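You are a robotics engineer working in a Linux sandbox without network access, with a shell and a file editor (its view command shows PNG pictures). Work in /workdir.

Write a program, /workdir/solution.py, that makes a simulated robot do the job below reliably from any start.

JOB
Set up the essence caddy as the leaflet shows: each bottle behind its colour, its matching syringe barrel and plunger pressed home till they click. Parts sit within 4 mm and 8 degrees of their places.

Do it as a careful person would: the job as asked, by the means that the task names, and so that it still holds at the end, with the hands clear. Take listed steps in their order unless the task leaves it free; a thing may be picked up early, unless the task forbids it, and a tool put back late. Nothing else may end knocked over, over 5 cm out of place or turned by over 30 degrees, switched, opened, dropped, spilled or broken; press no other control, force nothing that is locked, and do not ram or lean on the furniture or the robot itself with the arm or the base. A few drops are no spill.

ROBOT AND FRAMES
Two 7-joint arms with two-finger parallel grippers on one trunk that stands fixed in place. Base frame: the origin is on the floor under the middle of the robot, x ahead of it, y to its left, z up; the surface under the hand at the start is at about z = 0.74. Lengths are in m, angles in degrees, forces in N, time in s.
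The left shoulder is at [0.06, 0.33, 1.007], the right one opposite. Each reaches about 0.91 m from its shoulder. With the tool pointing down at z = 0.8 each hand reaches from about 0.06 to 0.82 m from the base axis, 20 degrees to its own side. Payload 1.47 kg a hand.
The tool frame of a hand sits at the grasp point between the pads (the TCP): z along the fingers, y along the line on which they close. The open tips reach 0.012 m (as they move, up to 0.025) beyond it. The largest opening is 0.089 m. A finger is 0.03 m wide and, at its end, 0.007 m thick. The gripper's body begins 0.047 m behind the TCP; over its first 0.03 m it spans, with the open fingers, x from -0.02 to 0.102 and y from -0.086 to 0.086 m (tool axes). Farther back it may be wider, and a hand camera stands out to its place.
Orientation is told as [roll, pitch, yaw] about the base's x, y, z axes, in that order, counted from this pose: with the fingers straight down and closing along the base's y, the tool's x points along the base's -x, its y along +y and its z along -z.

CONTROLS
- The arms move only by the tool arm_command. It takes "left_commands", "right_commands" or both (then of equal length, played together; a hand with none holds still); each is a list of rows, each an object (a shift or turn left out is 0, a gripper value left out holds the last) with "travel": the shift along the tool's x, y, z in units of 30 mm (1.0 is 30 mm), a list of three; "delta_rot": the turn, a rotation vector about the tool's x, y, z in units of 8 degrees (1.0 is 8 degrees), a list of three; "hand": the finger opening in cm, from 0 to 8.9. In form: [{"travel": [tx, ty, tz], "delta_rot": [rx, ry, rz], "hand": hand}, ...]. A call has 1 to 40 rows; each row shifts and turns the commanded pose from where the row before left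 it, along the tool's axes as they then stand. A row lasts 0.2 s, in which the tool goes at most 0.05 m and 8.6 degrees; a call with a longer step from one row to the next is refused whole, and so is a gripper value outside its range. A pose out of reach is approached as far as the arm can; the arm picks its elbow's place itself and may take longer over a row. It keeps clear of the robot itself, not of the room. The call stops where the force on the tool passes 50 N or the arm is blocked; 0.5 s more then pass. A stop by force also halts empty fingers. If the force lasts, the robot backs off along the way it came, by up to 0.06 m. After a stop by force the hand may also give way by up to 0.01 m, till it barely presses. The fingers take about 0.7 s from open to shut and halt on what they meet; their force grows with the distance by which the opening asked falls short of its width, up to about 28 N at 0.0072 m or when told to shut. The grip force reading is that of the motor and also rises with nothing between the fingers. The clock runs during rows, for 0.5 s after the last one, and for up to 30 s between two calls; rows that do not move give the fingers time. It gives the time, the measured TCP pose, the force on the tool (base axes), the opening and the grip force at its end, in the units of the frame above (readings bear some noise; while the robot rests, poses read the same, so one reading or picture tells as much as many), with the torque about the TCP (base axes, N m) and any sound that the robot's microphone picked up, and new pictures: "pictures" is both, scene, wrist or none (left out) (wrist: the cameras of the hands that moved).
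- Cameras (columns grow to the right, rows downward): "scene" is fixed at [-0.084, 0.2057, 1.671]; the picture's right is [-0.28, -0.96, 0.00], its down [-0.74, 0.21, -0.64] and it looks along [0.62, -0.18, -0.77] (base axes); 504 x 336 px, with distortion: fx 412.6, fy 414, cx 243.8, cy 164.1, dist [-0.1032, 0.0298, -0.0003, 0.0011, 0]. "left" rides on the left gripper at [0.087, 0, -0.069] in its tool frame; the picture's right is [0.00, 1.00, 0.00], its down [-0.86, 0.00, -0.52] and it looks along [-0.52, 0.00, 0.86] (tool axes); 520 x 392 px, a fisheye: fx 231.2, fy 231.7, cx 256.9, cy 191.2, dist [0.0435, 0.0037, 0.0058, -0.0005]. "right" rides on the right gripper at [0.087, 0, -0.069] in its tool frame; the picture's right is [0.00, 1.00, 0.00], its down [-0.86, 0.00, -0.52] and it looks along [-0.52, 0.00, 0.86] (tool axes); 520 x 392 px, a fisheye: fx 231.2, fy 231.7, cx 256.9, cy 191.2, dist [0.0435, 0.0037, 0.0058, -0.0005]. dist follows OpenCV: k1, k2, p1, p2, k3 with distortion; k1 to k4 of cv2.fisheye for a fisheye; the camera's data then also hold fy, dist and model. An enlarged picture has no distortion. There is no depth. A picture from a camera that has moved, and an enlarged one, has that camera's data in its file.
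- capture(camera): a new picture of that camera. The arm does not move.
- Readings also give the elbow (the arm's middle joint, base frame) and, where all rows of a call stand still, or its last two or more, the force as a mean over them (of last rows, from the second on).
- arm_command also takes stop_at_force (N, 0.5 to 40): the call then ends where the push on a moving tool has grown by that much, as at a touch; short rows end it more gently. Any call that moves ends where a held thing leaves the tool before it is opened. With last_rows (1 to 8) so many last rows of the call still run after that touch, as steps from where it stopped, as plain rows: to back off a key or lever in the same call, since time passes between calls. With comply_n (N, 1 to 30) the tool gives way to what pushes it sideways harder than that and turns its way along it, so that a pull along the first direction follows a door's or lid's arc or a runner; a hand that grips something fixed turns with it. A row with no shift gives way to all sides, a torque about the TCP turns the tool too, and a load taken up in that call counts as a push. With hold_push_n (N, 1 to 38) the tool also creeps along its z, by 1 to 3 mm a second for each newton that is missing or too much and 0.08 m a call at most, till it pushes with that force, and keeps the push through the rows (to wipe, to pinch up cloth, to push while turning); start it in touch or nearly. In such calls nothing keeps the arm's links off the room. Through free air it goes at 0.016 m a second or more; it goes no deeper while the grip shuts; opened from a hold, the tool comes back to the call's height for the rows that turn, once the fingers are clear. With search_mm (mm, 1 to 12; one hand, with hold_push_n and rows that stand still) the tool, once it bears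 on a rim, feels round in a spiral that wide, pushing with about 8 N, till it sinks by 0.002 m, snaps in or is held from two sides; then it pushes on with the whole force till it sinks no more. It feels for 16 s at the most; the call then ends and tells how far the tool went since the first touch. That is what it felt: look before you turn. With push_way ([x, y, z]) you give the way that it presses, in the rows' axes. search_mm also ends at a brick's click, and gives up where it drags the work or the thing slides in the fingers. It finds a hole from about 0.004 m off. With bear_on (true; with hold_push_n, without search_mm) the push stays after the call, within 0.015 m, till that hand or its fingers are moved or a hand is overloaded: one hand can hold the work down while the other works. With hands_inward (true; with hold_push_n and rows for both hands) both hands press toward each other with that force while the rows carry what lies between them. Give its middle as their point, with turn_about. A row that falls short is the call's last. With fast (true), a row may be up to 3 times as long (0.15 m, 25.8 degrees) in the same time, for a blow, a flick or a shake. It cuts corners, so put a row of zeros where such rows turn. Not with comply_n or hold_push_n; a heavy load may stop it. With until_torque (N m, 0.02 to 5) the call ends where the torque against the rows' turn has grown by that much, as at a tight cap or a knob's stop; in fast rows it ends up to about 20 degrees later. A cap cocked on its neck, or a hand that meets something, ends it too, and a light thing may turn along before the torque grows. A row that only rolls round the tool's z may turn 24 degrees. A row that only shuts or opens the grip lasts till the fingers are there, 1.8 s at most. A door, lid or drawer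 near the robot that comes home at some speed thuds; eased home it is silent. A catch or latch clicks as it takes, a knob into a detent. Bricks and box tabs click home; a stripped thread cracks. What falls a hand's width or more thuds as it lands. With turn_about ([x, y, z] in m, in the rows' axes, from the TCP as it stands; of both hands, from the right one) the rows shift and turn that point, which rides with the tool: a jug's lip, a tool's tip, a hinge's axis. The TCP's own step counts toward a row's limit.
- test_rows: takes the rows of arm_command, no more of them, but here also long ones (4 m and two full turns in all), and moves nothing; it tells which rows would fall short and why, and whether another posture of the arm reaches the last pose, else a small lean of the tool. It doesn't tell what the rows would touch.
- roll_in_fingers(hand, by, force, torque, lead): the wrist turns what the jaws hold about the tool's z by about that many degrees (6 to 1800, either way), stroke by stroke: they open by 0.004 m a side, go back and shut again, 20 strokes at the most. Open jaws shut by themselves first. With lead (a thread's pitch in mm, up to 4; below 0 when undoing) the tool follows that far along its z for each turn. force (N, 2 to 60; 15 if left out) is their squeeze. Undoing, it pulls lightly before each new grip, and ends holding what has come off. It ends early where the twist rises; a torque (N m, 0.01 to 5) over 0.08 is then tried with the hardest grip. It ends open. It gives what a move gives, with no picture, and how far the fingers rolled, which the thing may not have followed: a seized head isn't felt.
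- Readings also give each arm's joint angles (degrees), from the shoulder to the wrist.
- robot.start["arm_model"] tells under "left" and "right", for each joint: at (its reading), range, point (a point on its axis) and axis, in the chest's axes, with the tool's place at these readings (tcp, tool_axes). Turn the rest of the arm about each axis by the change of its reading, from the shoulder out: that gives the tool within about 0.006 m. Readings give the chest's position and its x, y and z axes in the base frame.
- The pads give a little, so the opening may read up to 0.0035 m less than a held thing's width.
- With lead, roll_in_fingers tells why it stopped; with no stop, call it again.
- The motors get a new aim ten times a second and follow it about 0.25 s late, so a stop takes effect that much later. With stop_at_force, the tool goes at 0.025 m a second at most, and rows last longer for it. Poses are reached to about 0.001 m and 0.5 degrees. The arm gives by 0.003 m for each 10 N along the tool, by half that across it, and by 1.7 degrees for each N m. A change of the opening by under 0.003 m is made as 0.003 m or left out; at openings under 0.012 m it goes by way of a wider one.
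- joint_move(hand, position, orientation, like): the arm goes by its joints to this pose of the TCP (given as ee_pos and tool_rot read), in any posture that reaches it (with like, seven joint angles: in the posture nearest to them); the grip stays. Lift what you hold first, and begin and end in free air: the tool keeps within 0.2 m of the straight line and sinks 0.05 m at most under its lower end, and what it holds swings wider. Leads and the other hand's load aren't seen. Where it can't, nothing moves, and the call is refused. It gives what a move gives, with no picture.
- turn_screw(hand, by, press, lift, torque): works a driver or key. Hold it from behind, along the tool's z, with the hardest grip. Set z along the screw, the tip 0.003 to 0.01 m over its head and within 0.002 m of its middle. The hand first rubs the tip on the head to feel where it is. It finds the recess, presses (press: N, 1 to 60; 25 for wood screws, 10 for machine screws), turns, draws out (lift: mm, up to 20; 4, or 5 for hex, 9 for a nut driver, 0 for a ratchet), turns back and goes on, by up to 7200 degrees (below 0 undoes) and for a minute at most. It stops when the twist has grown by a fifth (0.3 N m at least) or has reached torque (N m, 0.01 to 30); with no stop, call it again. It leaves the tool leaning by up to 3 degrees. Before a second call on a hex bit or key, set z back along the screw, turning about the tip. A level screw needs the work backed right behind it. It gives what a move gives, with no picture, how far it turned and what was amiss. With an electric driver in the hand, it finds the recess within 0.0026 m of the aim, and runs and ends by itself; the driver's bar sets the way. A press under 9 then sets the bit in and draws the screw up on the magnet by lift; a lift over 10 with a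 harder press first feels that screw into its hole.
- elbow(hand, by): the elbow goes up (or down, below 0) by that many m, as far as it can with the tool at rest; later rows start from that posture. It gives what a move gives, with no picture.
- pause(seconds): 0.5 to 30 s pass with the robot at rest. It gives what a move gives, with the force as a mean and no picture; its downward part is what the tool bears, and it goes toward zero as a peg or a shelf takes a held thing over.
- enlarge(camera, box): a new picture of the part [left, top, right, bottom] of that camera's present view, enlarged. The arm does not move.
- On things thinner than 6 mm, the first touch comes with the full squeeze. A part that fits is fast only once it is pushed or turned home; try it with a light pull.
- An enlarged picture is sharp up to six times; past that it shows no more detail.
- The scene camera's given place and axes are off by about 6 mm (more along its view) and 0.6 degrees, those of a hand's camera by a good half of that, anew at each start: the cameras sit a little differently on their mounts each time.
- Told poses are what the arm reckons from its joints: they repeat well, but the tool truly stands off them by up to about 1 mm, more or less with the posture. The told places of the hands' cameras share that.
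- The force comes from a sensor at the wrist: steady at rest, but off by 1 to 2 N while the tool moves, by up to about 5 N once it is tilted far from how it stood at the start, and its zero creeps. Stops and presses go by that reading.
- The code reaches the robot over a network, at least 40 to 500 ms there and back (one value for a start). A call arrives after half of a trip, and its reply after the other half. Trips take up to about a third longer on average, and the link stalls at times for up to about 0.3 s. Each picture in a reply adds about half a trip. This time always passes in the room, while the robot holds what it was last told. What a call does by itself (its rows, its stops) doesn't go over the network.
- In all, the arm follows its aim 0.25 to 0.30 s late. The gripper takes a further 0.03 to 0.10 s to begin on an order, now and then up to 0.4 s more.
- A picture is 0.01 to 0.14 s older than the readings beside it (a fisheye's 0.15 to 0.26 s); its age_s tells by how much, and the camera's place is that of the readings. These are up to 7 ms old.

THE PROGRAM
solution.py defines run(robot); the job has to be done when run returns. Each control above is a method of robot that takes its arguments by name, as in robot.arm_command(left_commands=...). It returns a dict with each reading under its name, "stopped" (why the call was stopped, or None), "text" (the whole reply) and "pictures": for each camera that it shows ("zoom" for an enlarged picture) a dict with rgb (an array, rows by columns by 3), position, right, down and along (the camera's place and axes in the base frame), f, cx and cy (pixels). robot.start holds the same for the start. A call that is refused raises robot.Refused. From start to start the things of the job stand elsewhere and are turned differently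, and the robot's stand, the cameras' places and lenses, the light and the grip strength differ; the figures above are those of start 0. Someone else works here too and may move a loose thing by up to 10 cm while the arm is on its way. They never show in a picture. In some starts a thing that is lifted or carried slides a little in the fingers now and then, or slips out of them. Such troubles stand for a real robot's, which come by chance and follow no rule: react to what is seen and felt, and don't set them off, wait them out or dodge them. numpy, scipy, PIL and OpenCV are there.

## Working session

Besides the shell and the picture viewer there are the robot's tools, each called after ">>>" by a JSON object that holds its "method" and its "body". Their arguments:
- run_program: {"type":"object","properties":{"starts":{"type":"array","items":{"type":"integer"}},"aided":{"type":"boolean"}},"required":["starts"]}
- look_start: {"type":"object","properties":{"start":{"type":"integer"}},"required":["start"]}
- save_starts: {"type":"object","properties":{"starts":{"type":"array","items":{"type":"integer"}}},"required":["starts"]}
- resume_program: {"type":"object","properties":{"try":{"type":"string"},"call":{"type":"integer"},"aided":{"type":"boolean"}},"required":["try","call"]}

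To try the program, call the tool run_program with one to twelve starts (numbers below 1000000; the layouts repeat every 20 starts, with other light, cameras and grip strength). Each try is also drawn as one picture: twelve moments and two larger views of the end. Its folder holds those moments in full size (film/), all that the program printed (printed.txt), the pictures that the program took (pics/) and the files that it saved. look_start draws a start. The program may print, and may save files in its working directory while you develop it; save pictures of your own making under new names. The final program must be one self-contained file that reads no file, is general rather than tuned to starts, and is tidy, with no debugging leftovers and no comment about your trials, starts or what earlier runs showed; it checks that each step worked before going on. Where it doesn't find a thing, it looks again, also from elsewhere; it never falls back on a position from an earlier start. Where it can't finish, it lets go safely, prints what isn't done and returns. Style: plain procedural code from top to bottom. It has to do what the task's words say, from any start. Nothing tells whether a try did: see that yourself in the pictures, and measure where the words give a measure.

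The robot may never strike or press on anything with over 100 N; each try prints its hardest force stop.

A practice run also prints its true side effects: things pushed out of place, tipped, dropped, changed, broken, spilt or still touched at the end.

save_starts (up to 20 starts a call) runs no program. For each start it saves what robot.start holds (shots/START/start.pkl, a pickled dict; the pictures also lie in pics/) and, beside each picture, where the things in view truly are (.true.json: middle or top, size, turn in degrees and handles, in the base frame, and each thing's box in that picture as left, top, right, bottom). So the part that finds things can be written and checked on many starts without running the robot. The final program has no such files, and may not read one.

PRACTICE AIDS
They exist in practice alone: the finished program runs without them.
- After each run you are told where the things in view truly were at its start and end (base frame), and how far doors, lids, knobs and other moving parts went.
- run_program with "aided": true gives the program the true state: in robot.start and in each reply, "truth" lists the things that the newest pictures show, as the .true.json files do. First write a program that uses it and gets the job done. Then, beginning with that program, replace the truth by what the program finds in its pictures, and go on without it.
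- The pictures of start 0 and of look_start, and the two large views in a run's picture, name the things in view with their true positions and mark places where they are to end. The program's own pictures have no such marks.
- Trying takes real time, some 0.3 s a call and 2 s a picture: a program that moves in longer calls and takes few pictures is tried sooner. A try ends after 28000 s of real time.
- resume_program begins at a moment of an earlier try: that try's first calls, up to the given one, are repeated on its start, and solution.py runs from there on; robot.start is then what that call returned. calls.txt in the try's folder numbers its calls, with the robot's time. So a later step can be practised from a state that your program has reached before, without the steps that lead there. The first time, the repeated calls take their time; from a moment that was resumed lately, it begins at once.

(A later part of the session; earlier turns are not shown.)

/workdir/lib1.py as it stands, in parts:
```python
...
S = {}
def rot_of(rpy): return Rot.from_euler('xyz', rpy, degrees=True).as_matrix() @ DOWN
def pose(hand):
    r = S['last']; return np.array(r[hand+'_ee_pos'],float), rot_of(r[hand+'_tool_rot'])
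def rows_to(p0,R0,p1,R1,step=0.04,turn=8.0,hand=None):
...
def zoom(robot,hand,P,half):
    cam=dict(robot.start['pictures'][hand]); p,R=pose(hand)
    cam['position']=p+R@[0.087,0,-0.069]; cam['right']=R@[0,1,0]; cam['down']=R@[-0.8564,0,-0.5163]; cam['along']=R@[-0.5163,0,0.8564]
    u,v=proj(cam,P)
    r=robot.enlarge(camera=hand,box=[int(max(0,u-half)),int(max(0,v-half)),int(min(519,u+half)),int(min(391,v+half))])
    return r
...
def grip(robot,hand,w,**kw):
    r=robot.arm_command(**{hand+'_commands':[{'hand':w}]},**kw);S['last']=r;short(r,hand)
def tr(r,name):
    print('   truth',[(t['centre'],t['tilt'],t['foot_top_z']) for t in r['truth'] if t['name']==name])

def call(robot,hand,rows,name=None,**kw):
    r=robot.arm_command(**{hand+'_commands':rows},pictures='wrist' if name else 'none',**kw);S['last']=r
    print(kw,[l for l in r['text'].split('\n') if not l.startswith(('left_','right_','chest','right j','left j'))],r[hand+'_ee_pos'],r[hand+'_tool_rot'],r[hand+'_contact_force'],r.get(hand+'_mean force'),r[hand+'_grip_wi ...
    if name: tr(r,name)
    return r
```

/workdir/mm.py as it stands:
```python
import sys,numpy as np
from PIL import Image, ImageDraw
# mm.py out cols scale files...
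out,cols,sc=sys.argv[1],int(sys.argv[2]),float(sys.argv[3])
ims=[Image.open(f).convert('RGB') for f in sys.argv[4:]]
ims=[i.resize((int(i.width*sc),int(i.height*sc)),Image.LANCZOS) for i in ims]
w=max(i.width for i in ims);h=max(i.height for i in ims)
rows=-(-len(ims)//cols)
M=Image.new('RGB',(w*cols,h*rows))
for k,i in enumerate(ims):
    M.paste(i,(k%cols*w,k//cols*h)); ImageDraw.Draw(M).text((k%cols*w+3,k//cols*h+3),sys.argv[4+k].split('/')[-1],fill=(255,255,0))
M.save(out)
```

>>> {"method": "resume_program", "body": {"try": "005_start9", "call": 43, "aided": true}}

```text
start 9: the program ran to its end; ended at 90 s after 11 calls; force stops 0; side effects: none; picture: runs/006_start9/film.png
truly, at the start (base frame, m): marble essence caddy middle [0.437, 0.039, 0.755], turned -87.0 degrees; red essence bottle middle [0.366, 0.264, 0.784], turned 175.0 degrees; blue essence bottle middle [0.437, 0.205, 0.784], turned -162.0 degrees; orange essence bottle middle [0.433, 0.328, 0.784], turned -89.0 degrees; red syringe barrel middle [0.385, -0.175, 0.782], turned -88.0 degrees; red syringe plunger middle [0.437, -0.173, 0.785], turned -88.0 degrees; blue syringe barrel middle [0.387, -0.221, 0.79], turned -88.0 degrees; blue syringe plunger middle [0.436, -0.127, 0.793], turned -88.0 degrees; orange syringe barrel middle [0.384, -0.129, 0.796], turned -88.0 degrees; orange syringe plunger middle [0.439, -0.219, 0.799], turned -88.0 degrees; essence caddy leaflet middle [0.661, 0.06, 0.873], turned -90.0 degrees; syringe block middle [0.411, -0.174, 0.76], turned -88.0 degrees
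truly, at the end (base frame, m): marble essence caddy middle [0.437, 0.039, 0.755], turned -87.0 degrees; red essence bottle middle [0.443, 0.112, 0.792], turned 174.0 degrees; blue essence bottle middle [0.447, 0.039, 0.792], turned -161.0 degrees; orange essence bottle middle [0.452, -0.033, 0.792], turned -89.0 degrees; red syringe barrel middle [0.385, -0.175, 0.782], turned -88.0 degrees; red syringe plunger middle [0.437, -0.173, 0.785], turned -88.0 degrees; blue syringe barrel middle [0.387, -0.221, 0.79], turned -88.0 degrees; blue syringe plunger middle [0.436, -0.127, 0.793], turned -88.0 degrees; orange syringe barrel middle [0.453, -0.032, 0.876], turned -87.0 degrees; orange syringe plunger middle [0.439, -0.219, 0.799], turned -88.0 degrees; syringe block middle [0.411, -0.174, 0.76], turned -88.0 degrees; essence caddy leaflet middle [0.661, 0.06, 0.873], turned -90.0 degrees; white spray pump middle [0.505, 0.58, 0.802], turned -90.0 degrees; scrap tray middle [0.395, 0.53, 0.752], turned -90.0 degrees; pump block middle [0.505, 0.58, 0.786], turned -90.0 degrees; perfume flacon middle [0.49, 0.72, 0.787], turned -90.0 degrees
{'hold_push_n': 6} ['time: 75.9'] [0.4531, -0.0321, 0.9341] [0.0, -0.3, 0.0] [1.1, -0.8, 5.9] [0.73, -0.78, 5.31] 0.0312 ['stopped', 'text', 'time', 'truth', 'pictures']
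   truth [([0.453, -0.032, 0.881], 1, [0.831, 0.932])]
{'hold_push_n': 10} ['time: 77.7'] [0.4536, -0.032, 0.9335] [0.0, -0.3, -0.1] [0.6, -1.4, 10.6] [0.54, -1.4, 9.01] 0.0312 ['stopped', 'text', 'time', 'truth', 'pictures']
   truth [([0.453, -0.032, 0.881], 1, [0.83, 0.931])]
{'hold_push_n': 14} ['time: 79.6'] [0.4543, -0.0315, 0.9325] [0.2, -0.5, -0.1] [0.7, -1.5, 13.7] [0.57, -1.59, 12.79] 0.0312 ['stopped', 'text', 'time', 'truth', 'pictures']
   truth [([0.453, -0.032, 0.88], 2, [0.829, 0.931])]
{'hold_push_n': 18} ['time: 81.5', 'heard: snap'] [0.4542, -0.0299, 0.9283] [0.5, -0.6, 0.0] [0.1, -1.1, 17.9] [0.55, -0.84, 14.79] 0.0312 ['stopped', 'text', 'time', 'heard', 'truth', 'pictures']
   truth [([0.453, -0.031, 0.876], 2, [0.825, 0.927])]
{'hold_push_n': 22} ['time: 83.4'] [0.4553, -0.0289, 0.9278] [0.9, -0.8, 0.1] [-0.1, -0.5, 22.1] [-0.02, -0.79, 20.81] 0.0312 ['stopped', 'text', 'time', 'truth', 'pictures']
   truth [([0.454, -0.03, 0.876], 3, [0.825, 0.927])]
{'hold_push_n': 26} ['time: 85.2'] [0.456, -0.0289, 0.9237] [0.9, -0.9, 0.0] [0.0, -0.4, 22.4] [-0.16, -0.55, 22.48] 0.0308 ['stopped', 'text', 'time', 'truth', 'pictures']
   truth [([0.454, -0.03, 0.876], 3, [0.825, 0.927])]
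{'stop_at_force': 4} ['time: 86.3', "stopped in row 2 (right hand): the force on the tool changed by as much as was asked; the commanded pose now lies on the row's line, as far along as the tool got"] [0.4558, -0.0289, 0.9242] [1.1, -1.0, 0.1] [-0.1, -0.5, 1.7] None 0.0308 ['stopped', 'text', 'time', 'stopped in row 2 (right hand)', 'truth', 'pictures']
   truth [([0.454, -0.03, 0.877], 3, [0.826, 0.928])]
{} ['time: 87.6'] [0.4558, -0.0289, 0.9242] [1.1, -1.0, 0.1] [0.3, -0.4, 1.1] [0.15, -0.44, 1.15] 0.0308 ['stopped', 'text', 'time', 'truth', 'pictures']
   truth [([0.454, -0.03, 0.877], 3, [0.826, 0.928])]
    ['time: 88.6'] [0.4558, -0.0289, 0.9242] [0.5, 0.0, 0.3] 0.0396 ['stopped', 'text', 'time', 'truth', 'pictures']
{} ['time: 89.6'] [0.4545, -0.0297, 0.9838] [1.1, -1.1, 0.1] [0.5, 0.2, 0.5] None 0.0396 ['stopped', 'text', 'time', 'truth', 'pictures']
   truth [([0.453, -0.032, 0.876], 2, [0.826, 0.927])]
```

```bash
cd /workdir; cp lib1.py solution.py; cat >> solution.py <<'E'
C={}
def go(robot,hand,p,rpy=(0,0,0),step=0.04,grip=None,extra=0,name=None,**kw):
    p0,R0=C[hand]; p=np.array(p,float)
    rows=rows_to(p0,R0,p,rot_of(rpy),step,hand=grip)+[{}]*extra
    r=robot.arm_command(**{hand+'_commands':rows},pictures='wrist' if name else 'none',**kw); S['last']=r
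    m=np.array(r[hand+'_ee_pos'])
    if r['stopped']:
        d=(p-p0)/np.linalg.norm(p-p0); C[hand]=(p0+d*((m-p0)@d),rot_of(rpy))
    else: C[hand]=(p,rot_of(rpy))
    print('go',np.round(p,4),'by',np.round((p-p0)*1000,1),'err',np.round((m-C[hand][0])*1000,1),m,r[hand+'_tool_rot'],r[hand+'_contact_force'],r[hand+'_grip_width'],(r['stopped'] or '')[:18],r.get('heard'),r['time'])
    if name: tr(r,name)
    return r
def run(robot):
    S['last']=robot.start
    C['right']=pose('right')
    P=np.array([0.45,0.0,1.0])
    go(robot,'right',P)
    for d in ([0,0,0],[0,0,0],[1,0,0],[1,0,0],[-1,0,0],[-1,0,0],[0,.5,0],[0,.5,0],[0,-.5,0],[0,-.5,0],[0,0,-5],[0,0,-5],[0,0,5],[0,0,5],[0,0,-30],[0,0,30],[0,0,-30],[0,0,30]):
        P=P+np.array(d)/1000; go(robot,'right',P)
    for d in ([0,0,-30],[0,0,30],[0,0,-30],[0,0,30],[50,0,0],[-50,0,0],[0,50,0],[0,-50,0]):
        P=P+np.array(d)/1000; go(robot,'right',P,extra=3)
    for d in ([0,0,-30],[0,0,30],[0,0,-30],[0,0,30]):
        P=P+np.array(d)/1000; go(robot,'right',P,step=0.003)
    for d in ([0,0,-30],[0,0,30],[0,0,-30],[0,0,30]):
        P=P+np.array(d)/1000; go(robot,'right',P,step=0.003,stop_at_force=5)
    for i in range(10):
        P=P+[0,0,-0.002]; go(robot,'right',P,stop_at_force=5)
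E
```

```text
(no output)
```

>>> {"method": "run_program", "body": {"starts": [18]}}

```text
start 18: the program ran to its end; ended at 63 s after 45 calls; force stops 0; side effects: none; picture: runs/007_start18/film.png
truly, at the start (base frame, m): marble essence caddy middle [0.652, 0.052, 0.755], turned -85.0 degrees; red essence bottle middle [0.629, 0.245, 0.784], turned -125.0 degrees; blue essence bottle middle [0.702, 0.253, 0.784], turned -87.0 degrees; orange essence bottle middle [0.696, 0.336, 0.784], turned 0.0 degrees; red syringe barrel middle [0.628, -0.181, 0.782], turned -91.0 degrees; red syringe plunger middle [0.68, -0.182, 0.785], turned -91.0 degrees; blue syringe barrel middle [0.627, -0.227, 0.79], turned -91.0 degrees; blue syringe plunger middle [0.681, -0.136, 0.793], turned -91.0 degrees; orange syringe barrel middle [0.629, -0.135, 0.796], turned -91.0 degrees; orange syringe plunger middle [0.679, -0.228, 0.799], turned -91.0 degrees; white spray pump middle [0.705, 0.58, 0.802], turned -90.0 degrees; syringe block middle [0.654, -0.181, 0.76], turned -91.0 degrees; scrap tray middle [0.595, 0.53, 0.752], turned -90.0 degrees; perfume flacon middle [0.69, 0.72, 0.787], turned -90.0 degrees; pump block middle [0.705, 0.58, 0.786], turned -90.0 degrees; clogged spray pump middle [0.57, 0.88, 0.746], turned -90.0 degrees
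truly, at the end (base frame, m): marble essence caddy middle [0.652, 0.052, 0.755], turned -85.0 degrees; red essence bottle middle [0.629, 0.245, 0.784], turned -125.0 degrees; blue essence bottle middle [0.702, 0.253, 0.784], turned -87.0 degrees; orange essence bottle middle [0.696, 0.336, 0.784], turned 0.0 degrees; red syringe barrel middle [0.628, -0.181, 0.782], turned -91.0 degrees; red syringe plunger middle [0.68, -0.182, 0.785], turned -91.0 degrees; blue syringe barrel middle [0.627, -0.227, 0.79], turned -91.0 degrees; blue syringe plunger middle [0.681, -0.136, 0.793], turned -91.0 degrees; orange syringe barrel middle [0.629, -0.135, 0.796], turned -91.0 degrees; orange syringe plunger middle [0.679, -0.228, 0.799], turned -91.0 degrees; syringe block middle [0.654, -0.181, 0.76], turned -91.0 degrees; white spray pump middle [0.705, 0.58, 0.802], turned -90.0 degrees; scrap tray middle [0.595, 0.53, 0.752], turned -90.0 degrees; perfume flacon middle [0.69, 0.72, 0.787], turned -90.0 degrees; pump block middle [0.705, 0.58, 0.786], turned -90.0 degrees; clogged spray pump middle [0.57, 0.88, 0.746], turned -90.0 degrees
30.] err [-0.2  0.2  0.6] [4.498e-01 2.000e-04 9.706e-01] [0.0, 0.0, 0.0] [-0.3, 0.3, -0.4] 0.0887  None 33.9
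go [0.45 0.   1.  ] by [ 0.  0. 30.] err [ 0.3 -0.1  0.4] [ 4.5030e-01 -1.0000e-04  1.0004e+00] [0.0, 0.0, 0.0] [0.0, 0.1, 0.2] 0.0887  None 36.8
go [0.45 0.   0.97] by [  0.   0. -30.] err [-0.2  0.4  0. ] [4.498e-01 4.000e-04 9.700e-01] [0.0, 0.0, 0.0] [0.0, 0.0, -0.2] 0.0887  None 39.7
go [0.45 0.   1.  ] by [ 0.  0. 30.] err [ 0.  -0.2  0.9] [ 4.5000e-01 -2.0000e-04  1.0009e+00] [0.0, -0.1, 0.0] [0.1, 0.1, -0.7] 0.0887  None 42.6
go [0.45 0.   0.97] by [  0.   0. -30.] err [0.3 0.2 1. ] [4.503e-01 2.000e-04 9.710e-01] [0.0, 0.0, 0.0] [-0.3, 0.1, -0.3] 0.0887  None 45.5
go [0.45 0.   1.  ] by [ 0.  0. 30.] err [-0.1  0.   0.5] [0.4499 0.     1.0005] [0.0, -0.1, 0.0] [0.0, 0.3, -0.3] 0.0887  None 48.4
go [0.45 0.   0.97] by [  0.   0. -30.] err [0.3 0.1 0.7] [4.503e-01 1.000e-04 9.707e-01] [0.0, 0.0, 0.0] [-0.1, 0.1, 0.0] 0.0887  None 51.3
go [0.45 0.   1.  ] by [ 0.  0. 30.] err [ 0.2 -0.   0.4] [ 0.4502 -0.      1.0004] [0.0, 0.0, 0.0] [0.0, 0.0, -0.3] 0.0887  None 54.2
go [0.45  0.    0.998] by [ 0.  0. -2.] err [ 0.1 -0.1  0.2] [ 4.501e-01 -1.000e-04  9.982e-01] [0.0, 0.0, 0.0] [0.1, 0.0, -0.2] 0.0887  None 55.1
go [0.45  0.    0.996] by [ 0.  0. -2.] err [0.  0.  0.1] [0.45   0.     0.9961] [0.0, 0.0, 0.0] [0.0, 0.0, 0.0] 0.0887  None 56.0
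go [0.45  0.    0.994] by [ 0.  0. -2.] err [0.1 0.  0.2] [0.4501 0.     0.9942] [0.0, 0.0, 0.0] [0.1, 0.1, 0.0] 0.0887  None 56.9
go [0.45  0.    0.992] by [ 0.  0. -2.] err [ 0.  -0.1  0. ] [ 4.50e-01 -1.00e-04  9.92e-01] [0.0, 0.0, 0.0] [0.1, 0.0, 0.1] 0.0887  None 57.8
go [0.45 0.   0.99] by [ 0.  0. -2.] err [ 0.3 -0.  -0.2] [ 0.4503 -0.      0.9898] [0.0, 0.0, 0.0] [0.0, 0.3, -0.2] 0.0887  None 58.7
go [0.45  0.    0.988] by [ 0.  0. -2.] err [0.3 0.1 0.5] [4.503e-01 1.000e-04 9.885e-01] [0.0, 0.0, 0.0] [0.1, 0.6, -0.2] 0.0887  None 59.6
go [0.45  0.    0.986] by [ 0.  0. -2.] err [0.3 0.  0.5] [0.4503 0.     0.9865] [0.0, -0.1, 0.0] [0.3, 0.4, -0.1] 0.0887  None 60.5
go [0.45  0.    0.984] by [ 0.  0. -2.] err [ 0.2 -0.2  0.6] [ 4.502e-01 -2.000e-04  9.846e-01] [0.0, 0.0, 0.0] [-0.2, 0.1, -0.2] 0.0887  None 61.5
go [0.45  0.    0.982] by [ 0.  0. -2.] err [ 0.1 -0.2  0.5] [ 4.501e-01 -2.000e-04  9.825e-01] [0.0, 0.0, 0.0] [-0.3, 0.4, -0.3] 0.0887  None 62.3
go [0.45 0.   0.98] by [ 0.  0. -2.] err [ 0.  -0.3  0.5] [ 4.500e-01 -3.000e-04  9.805e-01] [0.0, 0.0, 0.0] [-0.3, 0.2, 0.0] 0.0887  None 63.2
```

```bash
cd /workdir; cat runs/007_start18/printed.txt
```

```text
go [0.45 0.   1.  ] by [ 41.9 218.2 -30.3] err [ 0.5 -1.   0.1] [ 4.5050e-01 -1.0000e-03  1.0001e+00] [-0.2, 0.0, -0.1] [0.3, -0.4, 0.1] 0.0887  None 1.9
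go [0.45 0.   1.  ] by [0. 0. 0.] err [-0.2 -0.3  0.1] [ 4.4980e-01 -3.0000e-04  1.0001e+00] [0.0, 0.0, 0.0] [-0.3, -0.1, 0.0] 0.0887  None 2.8
go [0.45 0.   1.  ] by [0. 0. 0.] err [-0.2 -0.3  0.1] [ 4.4980e-01 -3.0000e-04  1.0001e+00] [0.0, 0.0, 0.0] [-0.3, -0.1, -0.3] 0.0887  None 3.7
go [0.451 0.    1.   ] by [1. 0. 0.] err [0.1 0.4 0. ] [4.511e-01 4.000e-04 1.000e+00] [0.0, 0.0, 0.0] [-0.1, -0.1, -0.3] 0.0887  None 4.6
go [0.452 0.    1.   ] by [1. 0. 0.] err [0. 0. 0.] [0.452 0.    1.   ] [0.0, 0.0, 0.0] [-0.1, 0.1, -0.3] 0.0887  None 5.5
go [0.451 0.    1.   ] by [-1.  0.  0.] err [0.  0.6 0. ] [4.51e-01 6.00e-04 1.00e+00] [0.0, 0.0, 0.0] [-0.1, 0.2, -0.1] 0.0887  None 6.4
go [0.45 0.   1.  ] by [-1.  0.  0.] err [-0.2 -0.2  0.1] [ 4.4980e-01 -2.0000e-04  1.0001e+00] [0.0, 0.0, 0.0] [-0.2, 0.1, -0.1] 0.0887  None 7.3
go [4.5e-01 5.0e-04 1.0e+00] by [0.  0.5 0. ] err [ 0.1  0.2 -0.2] [4.501e-01 7.000e-04 9.998e-01] [0.0, 0.0, 0.0] [-0.2, 0.1, -0.3] 0.0887  None 8.2
go [0.45  0.001 1.   ] by [0.  0.5 0. ] err [ 0.1 -0.4 -0.1] [4.501e-01 6.000e-04 9.999e-01] [0.0, 0.0, 0.0] [-0.3, 0.2, -0.3] 0.0887  None 9.1
go [4.5e-01 5.0e-04 1.0e+00] by [ 0.  -0.5  0. ] err [ 0.1  0.1 -0.1] [4.501e-01 6.000e-04 9.999e-01] [0.0, 0.0, 0.0] [-0.2, 0.2, -0.3] 0.0887  None 10.0
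go [0.45 0.   1.  ] by [ 0.  -0.5  0. ] err [-0.2 -0.3  0.1] [ 4.4980e-01 -3.0000e-04  1.0001e+00] [0.0, 0.0, 0.0] [-0.2, 0.2, 0.0] 0.0887  None 10.9
go [0.45  0.    0.995] by [ 0.  0. -5.] err [-0.1 -0.1  0.3] [ 4.499e-01 -1.000e-04  9.953e-01] [0.0, 0.0, 0.0] [0.0, -0.2, 0.4] 0.0887  None 11.8
go [0.45 0.   0.99] by [ 0.  0. -5.] err [0.  0.3 0. ] [4.5e-01 3.0e-04 9.9e-01] [0.0, 0.0, 0.0] [0.1, 0.1, -0.2] 0.0887  None 12.7
go [0.45  0.    0.995] by [0. 0. 5.] err [ 0.2 -0.1  0.1] [ 4.502e-01 -1.000e-04  9.951e-01] [0.0, 0.0, 0.0] [0.0, 0.2, -0.2] 0.0887  None 13.6
go [0.45 0.   1.  ] by [0. 0. 5.] err [0.2 0.1 0.6] [4.5020e-01 1.0000e-04 1.0006e+00] [0.0, -0.1, 0.0] [-0.3, 0.2, 0.1] 0.0887  None 14.5
go [0.45 0.   0.97] by [  0.   0. -30.] err [ 0.5 -0.2  0. ] [ 4.505e-01 -2.000e-04  9.700e-01] [0.0, 0.0, -0.1] [0.0, -0.1, -0.2] 0.0887  None 15.4
go [0.45 0.   1.  ] by [ 0.  0. 30.] err [-0.1  0.4  0.1] [4.4990e-01 4.0000e-04 1.0001e+00] [0.0, -0.1, 0.0] [0.0, 0.0, 0.1] 0.0887  None 16.3
go [0.45 0.   0.97] by [  0.   0. -30.] err [ 0.7 -1.1  0.4] [ 0.4507 -0.0011  0.9704] [0.0, 0.0, -0.1] [0.1, 0.1, 0.1] 0.0887  None 17.2
go [0.45 0.   1.  ] by [ 0.  0. 30.] err [-0.2  0.2  0.7] [4.4980e-01 2.0000e-04 1.0007e+00] [0.0, -0.1, 0.0] [-0.2, 0.2, -0.1] 0.0887  None 18.1
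go [0.45 0.   0.97] by [  0.   0. -30.] err [-0.4  0.1  0.3] [4.496e-01 1.000e-04 9.703e-01] [0.0, 0.0, 0.0] [0.2, 0.0, -0.1] 0.0887  None 19.7
go [0.45 0.   1.  ] by [ 0.  0. 30.] err [0.  0.  0.7] [0.45   0.     1.0007] [0.0, 0.0, 0.0] [0.0, 0.1, -0.3] 0.0887  None 21.2
go [0.45 0.   0.97] by [  0.   0. -30.] err [0.3 0.  0.1] [0.4503 0.     0.9701] [0.0, 0.0, 0.0] [-0.1, 0.1, 0.1] 0.0887  None 22.7
go [0.45 0.   1.  ] by [ 0.  0. 30.] err [-0.3  0.  -0.1] [0.4497 0.     0.9999] [0.0, 0.0, 0.0] [-0.5, 0.2, 0.1] 0.0887  None 24.2
go [0.5 0.  1. ] by [50.  0.  0.] err [ 0.  -0.   0.2] [ 0.5    -0.      1.0002] [0.0, 0.0, 0.0] [-0.1, -0.1, -0.2] 0.0887  None 25.9
go [0.45 0.   1.  ] by [-50.   0.   0.] err [-0.2  0.5 -0.2] [4.498e-01 5.000e-04 9.998e-01] [0.0, 0.0, 0.0] [0.0, 0.2, -0.1] 0.0887  None 27.6
go [0.45 0.05 1.  ] by [ 0. 50.  0.] err [-0.4 -0.2 -0.2] [0.4496 0.0498 0.9998] [0.0, 0.0, 0.0] [0.2, 0.1, -0.2] 0.0887  None 29.3
go [0.45 0.   1.  ] by [  0. -50.   0.] err [0.  0.6 0.1] [4.5000e-01 6.0000e-04 1.0001e+00] [0.0, 0.0, 0.0] [-0.2, 0.2, 0.1] 0.0887  None 31.0
go [0.45 0.   0.97] by [  0.   0. -30.] err [-0.2  0.2  0.6] [4.498e-01 2.000e-04 9.706e-01] [0.0, 0.0, 0.0] [-0.3, 0.3, -0.4] 0.0887  None 33.9
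go [0.45 0.   1.  ] by [ 0.  0. 30.] err [ 0.3 -0.1  0.4] [ 4.5030e-01 -1.0000e-04  1.0004e+00] [0.0, 0.0, 0.0] [0.0, 0.1, 0.2] 0.0887  None 36.8
go [0.45 0.   0.97] by [  0.   0. -30.] err [-0.2  0.4  0. ] [4.498e-01 4.000e-04 9.700e-01] [0.0, 0.0, 0.0] [0.0, 0.0, -0.2] 0.0887  None 39.7
go [0.45 0.   1.  ] by [ 0.  0. 30.] err [ 0.  -0.2  0.9] [ 4.5000e-01 -2.0000e-04  1.0009e+00] [0.0, -0.1, 0.0] [0.1, 0.1, -0.7] 0.0887  None 42.6
go [0.45 0.   0.97] by [  0.   0. -30.] err [0.3 0.2 1. ] [4.503e-01 2.000e-04 9.710e-01] [0.0, 0.0, 0.0] [-0.3, 0.1, -0.3] 0.0887  None 45.5
go [0.45 0.   1.  ] by [ 0.  0. 30.] err [-0.1  0.   0.5] [0.4499 0.     1.0005] [0.0, -0.1, 0.0] [0.0, 0.3, -0.3] 0.0887  None 48.4
go [0.45 0.   0.97] by [  0.   0. -30.] err [0.3 0.1 0.7] [4.503e-01 1.000e-04 9.707e-01] [0.0, 0.0, 0.0] [-0.1, 0.1, 0.0] 0.0887  None 51.3
go [0.45 0.   1.  ] by [ 0.  0. 30.] err [ 0.2 -0.   0.4] [ 0.4502 -0.      1.0004] [0.0, 0.0, 0.0] [0.0, 0.0, -0.3] 0.0887  None 54.2
go [0.45  0.    0.998] by [ 0.  0. -2.] err [ 0.1 -0.1  0.2] [ 4.501e-01 -1.000e-04  9.982e-01] [0.0, 0.0, 0.0] [0.1, 0.0, -0.2] 0.0887  None 55.1
go [0.45  0.    0.996] by [ 0.  0. -2.] err [0.  0.  0.1] [0.45   0.     0.9961] [0.0, 0.0, 0.0] [0.0, 0.0, 0.0] 0.0887  None 56.0
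go [0.45  0.    0.994] by [ 0.  0. -2.] err [0.1 0.  0.2] [0.4501 0.     0.9942] [0.0, 0.0, 0.0] [0.1, 0.1, 0.0] 0.0887  None 56.9
go [0.45  0.    0.992] by [ 0.  0. -2.] err [ 0.  -0.1  0. ] [ 4.50e-01 -1.00e-04  9.92e-01] [0.0, 0.0, 0.0] [0.1, 0.0, 0.1] 0.0887  None 57.8
go [0.45 0.   0.99] by [ 0.  0. -2.] err [ 0.3 -0.  -0.2] [ 0.4503 -0.      0.9898] [0.0, 0.0, 0.0] [0.0, 0.3, -0.2] 0.0887  None 58.7
go [0.45  0.    0.988] by [ 0.  0. -2.] err [0.3 0.1 0.5] [4.503e-01 1.000e-04 9.885e-01] [0.0, 0.0, 0.0] [0.1, 0.6, -0.2] 0.0887  None 59.6
go [0.45  0.    0.986] by [ 0.  0. -2.] err [0.3 0.  0.5] [0.4503 0.     0.9865] [0.0, -0.1, 0.0] [0.3, 0.4, -0.1] 0.0887  None 60.5
go [0.45  0.    0.984] by [ 0.  0. -2.] err [ 0.2 -0.2  0.6] [ 4.502e-01 -2.000e-04  9.846e-01] [0.0, 0.0, 0.0] [-0.2, 0.1, -0.2] 0.0887  None 61.5
go [0.45  0.    0.982] by [ 0.  0. -2.] err [ 0.1 -0.2  0.5] [ 4.501e-01 -2.000e-04  9.825e-01] [0.0, 0.0, 0.0] [-0.3, 0.4, -0.3] 0.0887  None 62.3
go [0.45 0.   0.98] by [ 0.  0. -2.] err [ 0.  -0.3  0.5] [ 4.500e-01 -3.000e-04  9.805e-01] [0.0, 0.0, 0.0] [-0.3, 0.2, 0.0] 0.0887  None 63.2
```

```bash
cd /workdir; python3 - <<'E'
s=open('solution.py').read()
s=s[:s.index('def run(robot)')]
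s=s.replace("np.round(p,4),'by',np.round((p-p0)*1000,1),'err'","'err'").replace("1000,1),m,","1000,1).tolist(),m.tolist(),")
open('lib1.py','w').write(s)
s+='''
def run(robot):
    S['last']=robot.start
    C['right']=pose('right')
    W={'red':(0.4437,0.1117),'blue':(0.4473,0.0392),'orange':(0.4520,-0.0328)}
    PB={'red':(0.385,-0.175),'blue':(0.387,-0.221),'orange':(0.384,-0.129)}
    PP={'red':(0.437,-0.173),'blue':(0.436,-0.127),'orange':(0.439,-0.219)}
    for k,top,wd in (('orange',0.846,3.0),('blue',0.834,2.6),('red',0.818,2.3)):
        p=PB[k]; w=W[k]; L=top-0.746; n=k+' syringe barrel'; print(n)
        go(robot,'right',[p[0],p[1],1.0],grip=wd+1.0)
        go(robot,'right',[p[0],p[1],top+0.04])
        go(robot,'right',[p[0],p[1],top+0.003],step=0.01,stop_at_force=5)
        grip(robot,'right',0)
        go(robot,'right',[p[0],p[1],1.05],step=0.02)
        go(robot,'right',[w[0],w[1],1.05])
        go(robot,'right',[w[0],w[1],0.85+L],step=0.02)
        go(robot,'right',[w[0],w[1],0.81+L],step=0.002,stop_at_force=4,name=n)
        go(robot,'right',[w[0],w[1],0.815+L],step=0.001,stop_at_force=20,name=n)
        grip(robot,'right',wd+1.0)
        go(robot,'right',[w[0],w[1],1.0],step=0.02,name=n)
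    for k,top,wd,bt in (('orange',0.852,2.6,0.926),('blue',0.840,2.1,0.914),('red',0.824,1.8,0.898)):
        p=PP[k]; w=W[k]; L=top-0.746; n=k+' syringe plunger'; print(n)
        go(robot,'right',[w[0]+0.0,w[1],bt+0.06],name=n)
        zoom(robot,'right',[w[0],w[1],bt],40)
        go(robot,'right',[p[0],p[1],1.0],grip=wd+1.0)
        go(robot,'right',[p[0],p[1],top+0.04])
        go(robot,'right',[p[0],p[1],top+0.008],step=0.01,stop_at_force=5)
        grip(robot,'right',0)
        go(robot,'right',[p[0],p[1],1.08],step=0.02)
        go(robot,'right',[w[0],w[1],1.08])
        go(robot,'right',[w[0],w[1],bt+L+0.008+0.012],step=0.01,name=n)
        zoom(robot,'right',[w[0],w[1],bt+0.01],36)
        zoom(robot,'right',[w[0],w[1],bt+L-0.02],80)
        r=go(robot,'right',[w[0],w[1],bt+0.028],step=0.004,stop_at_force=4,name=n)
        if r['right_ee_pos'][2]>bt+L:
            call(robot,'right',[{}]*3,n,hold_push_n=8,search_mm=3)
            C['right']=pose('right'); w=C['right'][0]
            r=go(robot,'right',[w[0],w[1],bt+0.028],step=0.004,stop_at_force=4,name=n)
        grip(robot,'right',wd+1.0)
        go(robot,'right',[w[0],w[1],bt+0.08],step=0.02,name=n)
        zoom(robot,'right',[w[0],w[1],bt+0.01],50)
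        grip(robot,'right',0)
        go(robot,'right',[w[0],w[1],bt+0.02],step=0.003,stop_at_force=4,name=n)
        go(robot,'right',[w[0],w[1],bt+0.02],step=0.001,stop_at_force=22,name=n)
        go(robot,'right',[w[0],w[1],1.05],step=0.02,name=n,grip=4)
'''
open('solution.py','w').write(s)
E
```

```text
(no output)
```

>>> {"method": "resume_program", "body": {"try": "005_start9", "call": 32, "aided": true}}

```text
start 9: the program crashed; ended at 131 s after 34 calls; force stops 0; side effects: none; picture: runs/008_start9/film.png
truly, at the start (base frame, m): marble essence caddy middle [0.437, 0.039, 0.755], turned -87.0 degrees; red essence bottle middle [0.366, 0.264, 0.784], turned 175.0 degrees; blue essence bottle middle [0.437, 0.205, 0.784], turned -162.0 degrees; orange essence bottle middle [0.433, 0.328, 0.784], turned -89.0 degrees; red syringe barrel middle [0.385, -0.175, 0.782], turned -88.0 degrees; red syringe plunger middle [0.437, -0.173, 0.785], turned -88.0 degrees; blue syringe barrel middle [0.387, -0.221, 0.79], turned -88.0 degrees; blue syringe plunger middle [0.436, -0.127, 0.793], turned -88.0 degrees; orange syringe barrel middle [0.384, -0.129, 0.796], turned -88.0 degrees; orange syringe plunger middle [0.439, -0.219, 0.799], turned -88.0 degrees; essence caddy leaflet middle [0.661, 0.06, 0.873], turned -90.0 degrees; syringe block middle [0.411, -0.174, 0.76], turned -88.0 degrees
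truly, at the end (base frame, m): marble essence caddy middle [0.437, 0.039, 0.755], turned -87.0 degrees; red essence bottle middle [0.443, 0.112, 0.792], turned 174.0 degrees; blue essence bottle middle [0.447, 0.039, 0.792], turned -161.0 degrees; orange essence bottle middle [0.451, -0.033, 0.792], turned -89.0 degrees; red syringe barrel middle [0.444, 0.113, 0.862], turned -88.0 degrees; red syringe plunger middle [0.437, -0.173, 0.785], turned -88.0 degrees; blue syringe barrel middle [0.447, 0.04, 0.87], turned -88.0 degrees; blue syringe plunger middle [0.436, -0.127, 0.793], turned -88.0 degrees; orange syringe barrel middle [0.452, -0.032, 0.876], turned -88.0 degrees; orange syringe plunger middle [0.439, -0.219, 0.799], turned -88.0 degrees; syringe block middle [0.411, -0.174, 0.76], turned -88.0 degrees; essence caddy leaflet middle [0.661, 0.06, 0.873], turned -90.0 degrees; white spray pump middle [0.505, 0.58, 0.802], turned -90.0 degrees; scrap tray middle [0.395, 0.53, 0.752], turned -90.0 degrees; pump block middle [0.505, 0.58, 0.786], turned -90.0 degrees; perfume flacon middle [0.49, 0.72, 0.787], turned -90.0 degrees
o err [2.5, 3.5, 12.6] [0.4498, 0.0427, 0.9156] [0.7, -0.7, 0.0] [-0.1, -1.0, 17.8] 0.0264  snap 100.9
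   truth [([0.448, 0.041, 0.87], 3, [0.825, 0.915])]
    ['time: 102.4'] [0.4497, 0.0425, 0.9155] [0.4, -0.3, 0.3] 0.0364 ['stopped', 'text', 'time', 'truth', 'pictures']
go err [-0.4, 1.2, -0.9] [0.4469, 0.0404, 0.9991] [0.1, 0.0, 0.0] [0.4, -0.4, 0.1] 0.0364  None 104.0
   truth [([0.447, 0.04, 0.87], 2, [0.826, 0.915])]
red syringe barrel
go err [-0.2, 0.9, -0.8] [0.3848, -0.1741, 0.9992] [0.3, -0.1, 0.0] [0.3, -0.1, 0.4] 0.0332  None 105.9
go err [-0.5, 0.5, -0.5] [0.3845, -0.1745, 0.8575] [0.1, 0.1, 0.0] [0.4, -0.4, 0.5] 0.0332  None 107.5
go err [-0.3, 0.3, -1.0] [0.3847, -0.1747, 0.82] [0.1, 0.1, 0.0] [0.4, -0.4, 0.5] 0.0332  None 109.6
    ['time: 110.6'] [0.3847, -0.1746, 0.8201] [0.4, -0.4, 0.6] 0.0236 ['stopped', 'text', 'time', 'truth', 'pictures']
go err [-0.2, 0.7, -1.0] [0.3848, -0.1743, 1.049] [0.0, 0.1, 0.0] [0.2, -0.5, 0.1] 0.0236  None 113.7
go err [-1.5, 0.6, -1.3] [0.4422, 0.1123, 1.0487] [0.1, 0.1, 0.0] [0.2, -0.4, 0.2] 0.0236  None 116.1
go err [-0.3, 0.2, -0.7] [0.4434, 0.1119, 0.9213] [0.1, 0.0, -0.1] [0.6, -0.1, 0.7] 0.0236  None 118.1
go err [-0.7, 0.7, 0.0] [0.443, 0.1124, 0.9082] [0.0, 0.0, 0.0] [0.1, -0.5, 1.5] 0.0236 stopped in row 9 ( None 120.6
   truth [([0.443, 0.112, 0.87], 1, [0.834, 0.906])]
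go err [2.1, 2.9, 12.7] [0.4458, 0.1146, 0.8997] [0.8, -0.6, 0.0] [0.0, -1.3, 17.5] 0.0236  snap 125.7
   truth [([0.445, 0.114, 0.862], 3, [0.825, 0.899])]
    ['time: 127.1'] [0.4456, 0.1146, 0.8999] [0.1, -0.4, 0.3] 0.0332 ['stopped', 'text', 'time', 'truth', 'pictures']
go err [-0.8, 0.3, -0.6] [0.4429, 0.112, 0.9994] [0.2, 0.1, 0.0] [0.4, -0.6, -0.2] 0.0332  None 129.0
   truth [([0.444, 0.113, 0.862], 2, [0.826, 0.899])]
orange syringe plunger
go err [-0.6, -0.1, -1.1] [0.4514, -0.0329, 0.9849] [0.2, 0.1, -0.1] [0.6, -0.3, 0.6] 0.0332  None 130.6
   truth [([0.439, -0.219, 0.799], 0, [0.746, 0.852])]
Traceback (most recent call last):
  File "solution.py", line 86, in run
    zoom(robot,'right',[w[0],w[1],bt],40)
    ~~~~^^^^^^^^^^^^^^^^^^^^^^^^^^^^^^^^^
  File "solution.py", line 34, in zoom
    cam=dict(robot.start['pictures'][hand]); p,R=pose(hand)
             ~~~~~~~~~~~~~~~~~~~~~~~^^^^^^
KeyError: 'right'
```

```bash
cd /workdir; grep -v "None [0-9.]*$" runs/008_start9/printed.txt | sed -e "s/\['stopped', 'text'.*\]$//" | head -24;  python3 mm.py a.png 4 0.75 $(ls runs/008_start9/pics/*zoom*.png | tail -12)
```

```text
orange syringe barrel
    ['time: 63.4'] [0.3841, -0.129, 0.8487] [0.2, -0.3, 0.3] 0.0312 
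   truth [([0.452, -0.033, 0.884], 0, [0.834, 0.934])]
go err [2.8, 3.3, 12.6] [0.4548, -0.0295, 0.9276] [0.8, -0.7, 0.1] [-0.4, -1.1, 20.0] 0.0312  snap 76.8
   truth [([0.453, -0.031, 0.876], 3, [0.825, 0.927])]
    ['time: 78.7'] [0.4537, -0.029, 0.928] [0.6, -0.2, 0.2] 0.04 
   truth [([0.452, -0.032, 0.876], 1, [0.826, 0.927])]
blue syringe barrel
    ['time: 86.7'] [0.3868, -0.2209, 0.8364] [0.5, -0.1, 0.6] 0.0264 
   truth [([0.447, 0.04, 0.878], 0, [0.834, 0.922])]
go err [2.5, 3.5, 12.6] [0.4498, 0.0427, 0.9156] [0.7, -0.7, 0.0] [-0.1, -1.0, 17.8] 0.0264  snap 100.9
   truth [([0.448, 0.041, 0.87], 3, [0.825, 0.915])]
    ['time: 102.4'] [0.4497, 0.0425, 0.9155] [0.4, -0.3, 0.3] 0.0364 
   truth [([0.447, 0.04, 0.87], 2, [0.826, 0.915])]
red syringe barrel
    ['time: 110.6'] [0.3847, -0.1746, 0.8201] [0.4, -0.4, 0.6] 0.0236 
   truth [([0.443, 0.112, 0.87], 1, [0.834, 0.906])]
go err [2.1, 2.9, 12.7] [0.4458, 0.1146, 0.8997] [0.8, -0.6, 0.0] [0.0, -1.3, 17.5] 0.0236  snap 125.7
   truth [([0.445, 0.114, 0.862], 3, [0.825, 0.899])]
    ['time: 127.1'] [0.4456, 0.1146, 0.8999] [0.1, -0.4, 0.3] 0.0332 
   truth [([0.444, 0.113, 0.862], 2, [0.826, 0.899])]
orange syringe plunger
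   truth [([0.439, -0.219, 0.799], 0, [0.746, 0.852])]
Traceback (most recent call last):ls: cannot access 'runs/008_start9/pics/*zoom*.png': No such file or directory
Traceback (most recent call last):
  File "/workdir/mm.py", line 7, in <module>
    w=max(i.width for i in ims);h=max(i.height for i in ims)
ValueError: max() iterable argument is empty
```

View /workdir/a.png

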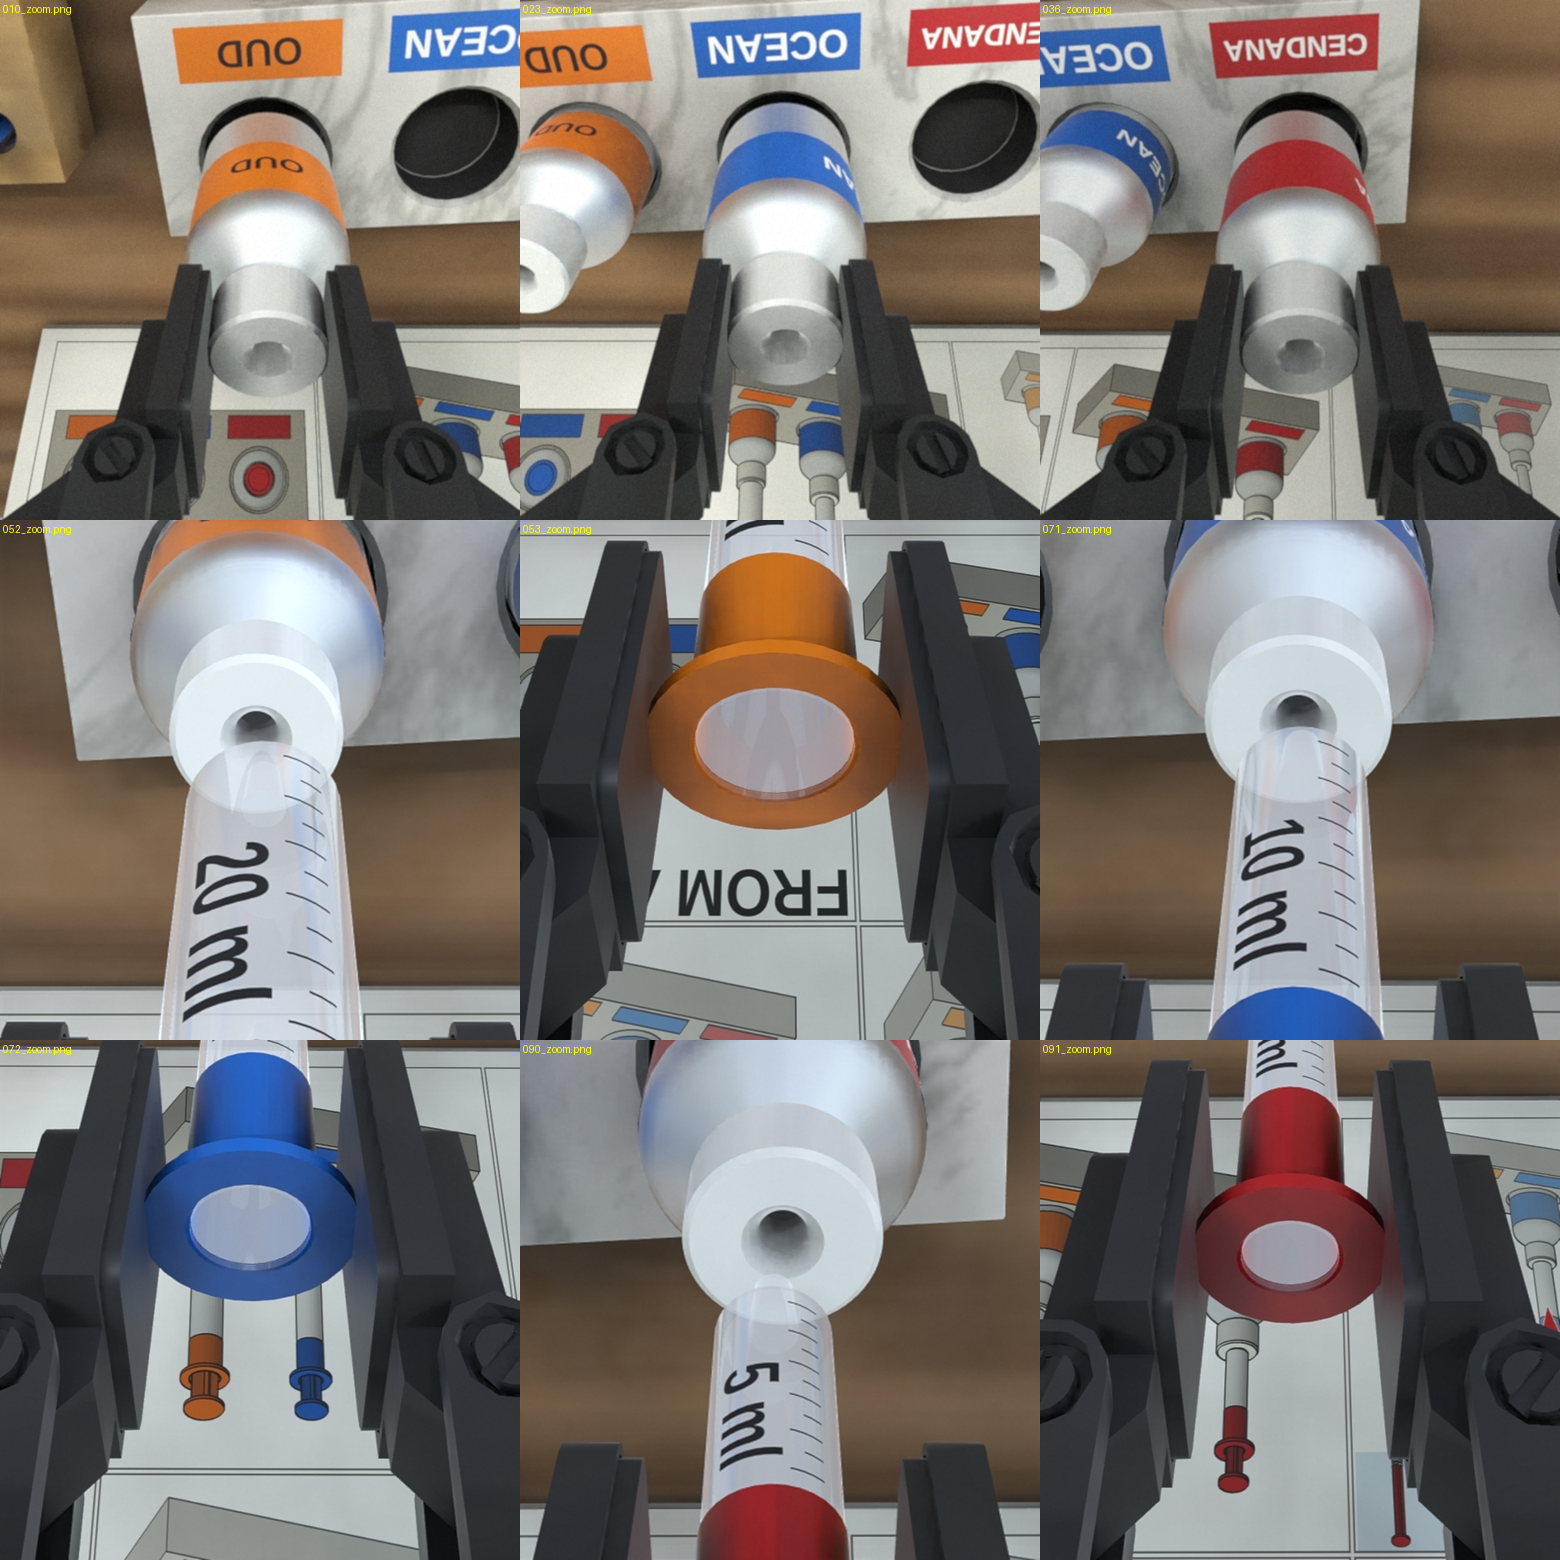

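```bash
cd /workdir; sed -i "s/cam=dict(robot.start\['pictures'\]\[hand\]);/cam=dict(S.setdefault(hand+'cam',None) or S.update({hand+'cam':robot.capture(camera=hand)['pictures'][hand]}) or S[hand+'cam']);/" lib1.py solution.py; python3 - <<'E'
s=open('solution.py').read()
a=s.index("    for k,top,wd in (('orange',0.846"); b=s.index("    for k,top,wd,bt")
s=s[:a]+s[b:]
s=s.replace("W={'red':(0.4437,0.1117),'blue':(0.4473,0.0392),'orange':(0.4520,-0.0328)}","W={'red':(0.4445,0.1140),'blue':(0.4475,0.0412),'orange':(0.4525,-0.0312)}")
open('solution.py','w').write(s)
E
tail -3 runs/008_start9/calls.txt
```

```text
64 127.1 s arm_command
65 129.0 s arm_command
66 130.6 s arm_command
```

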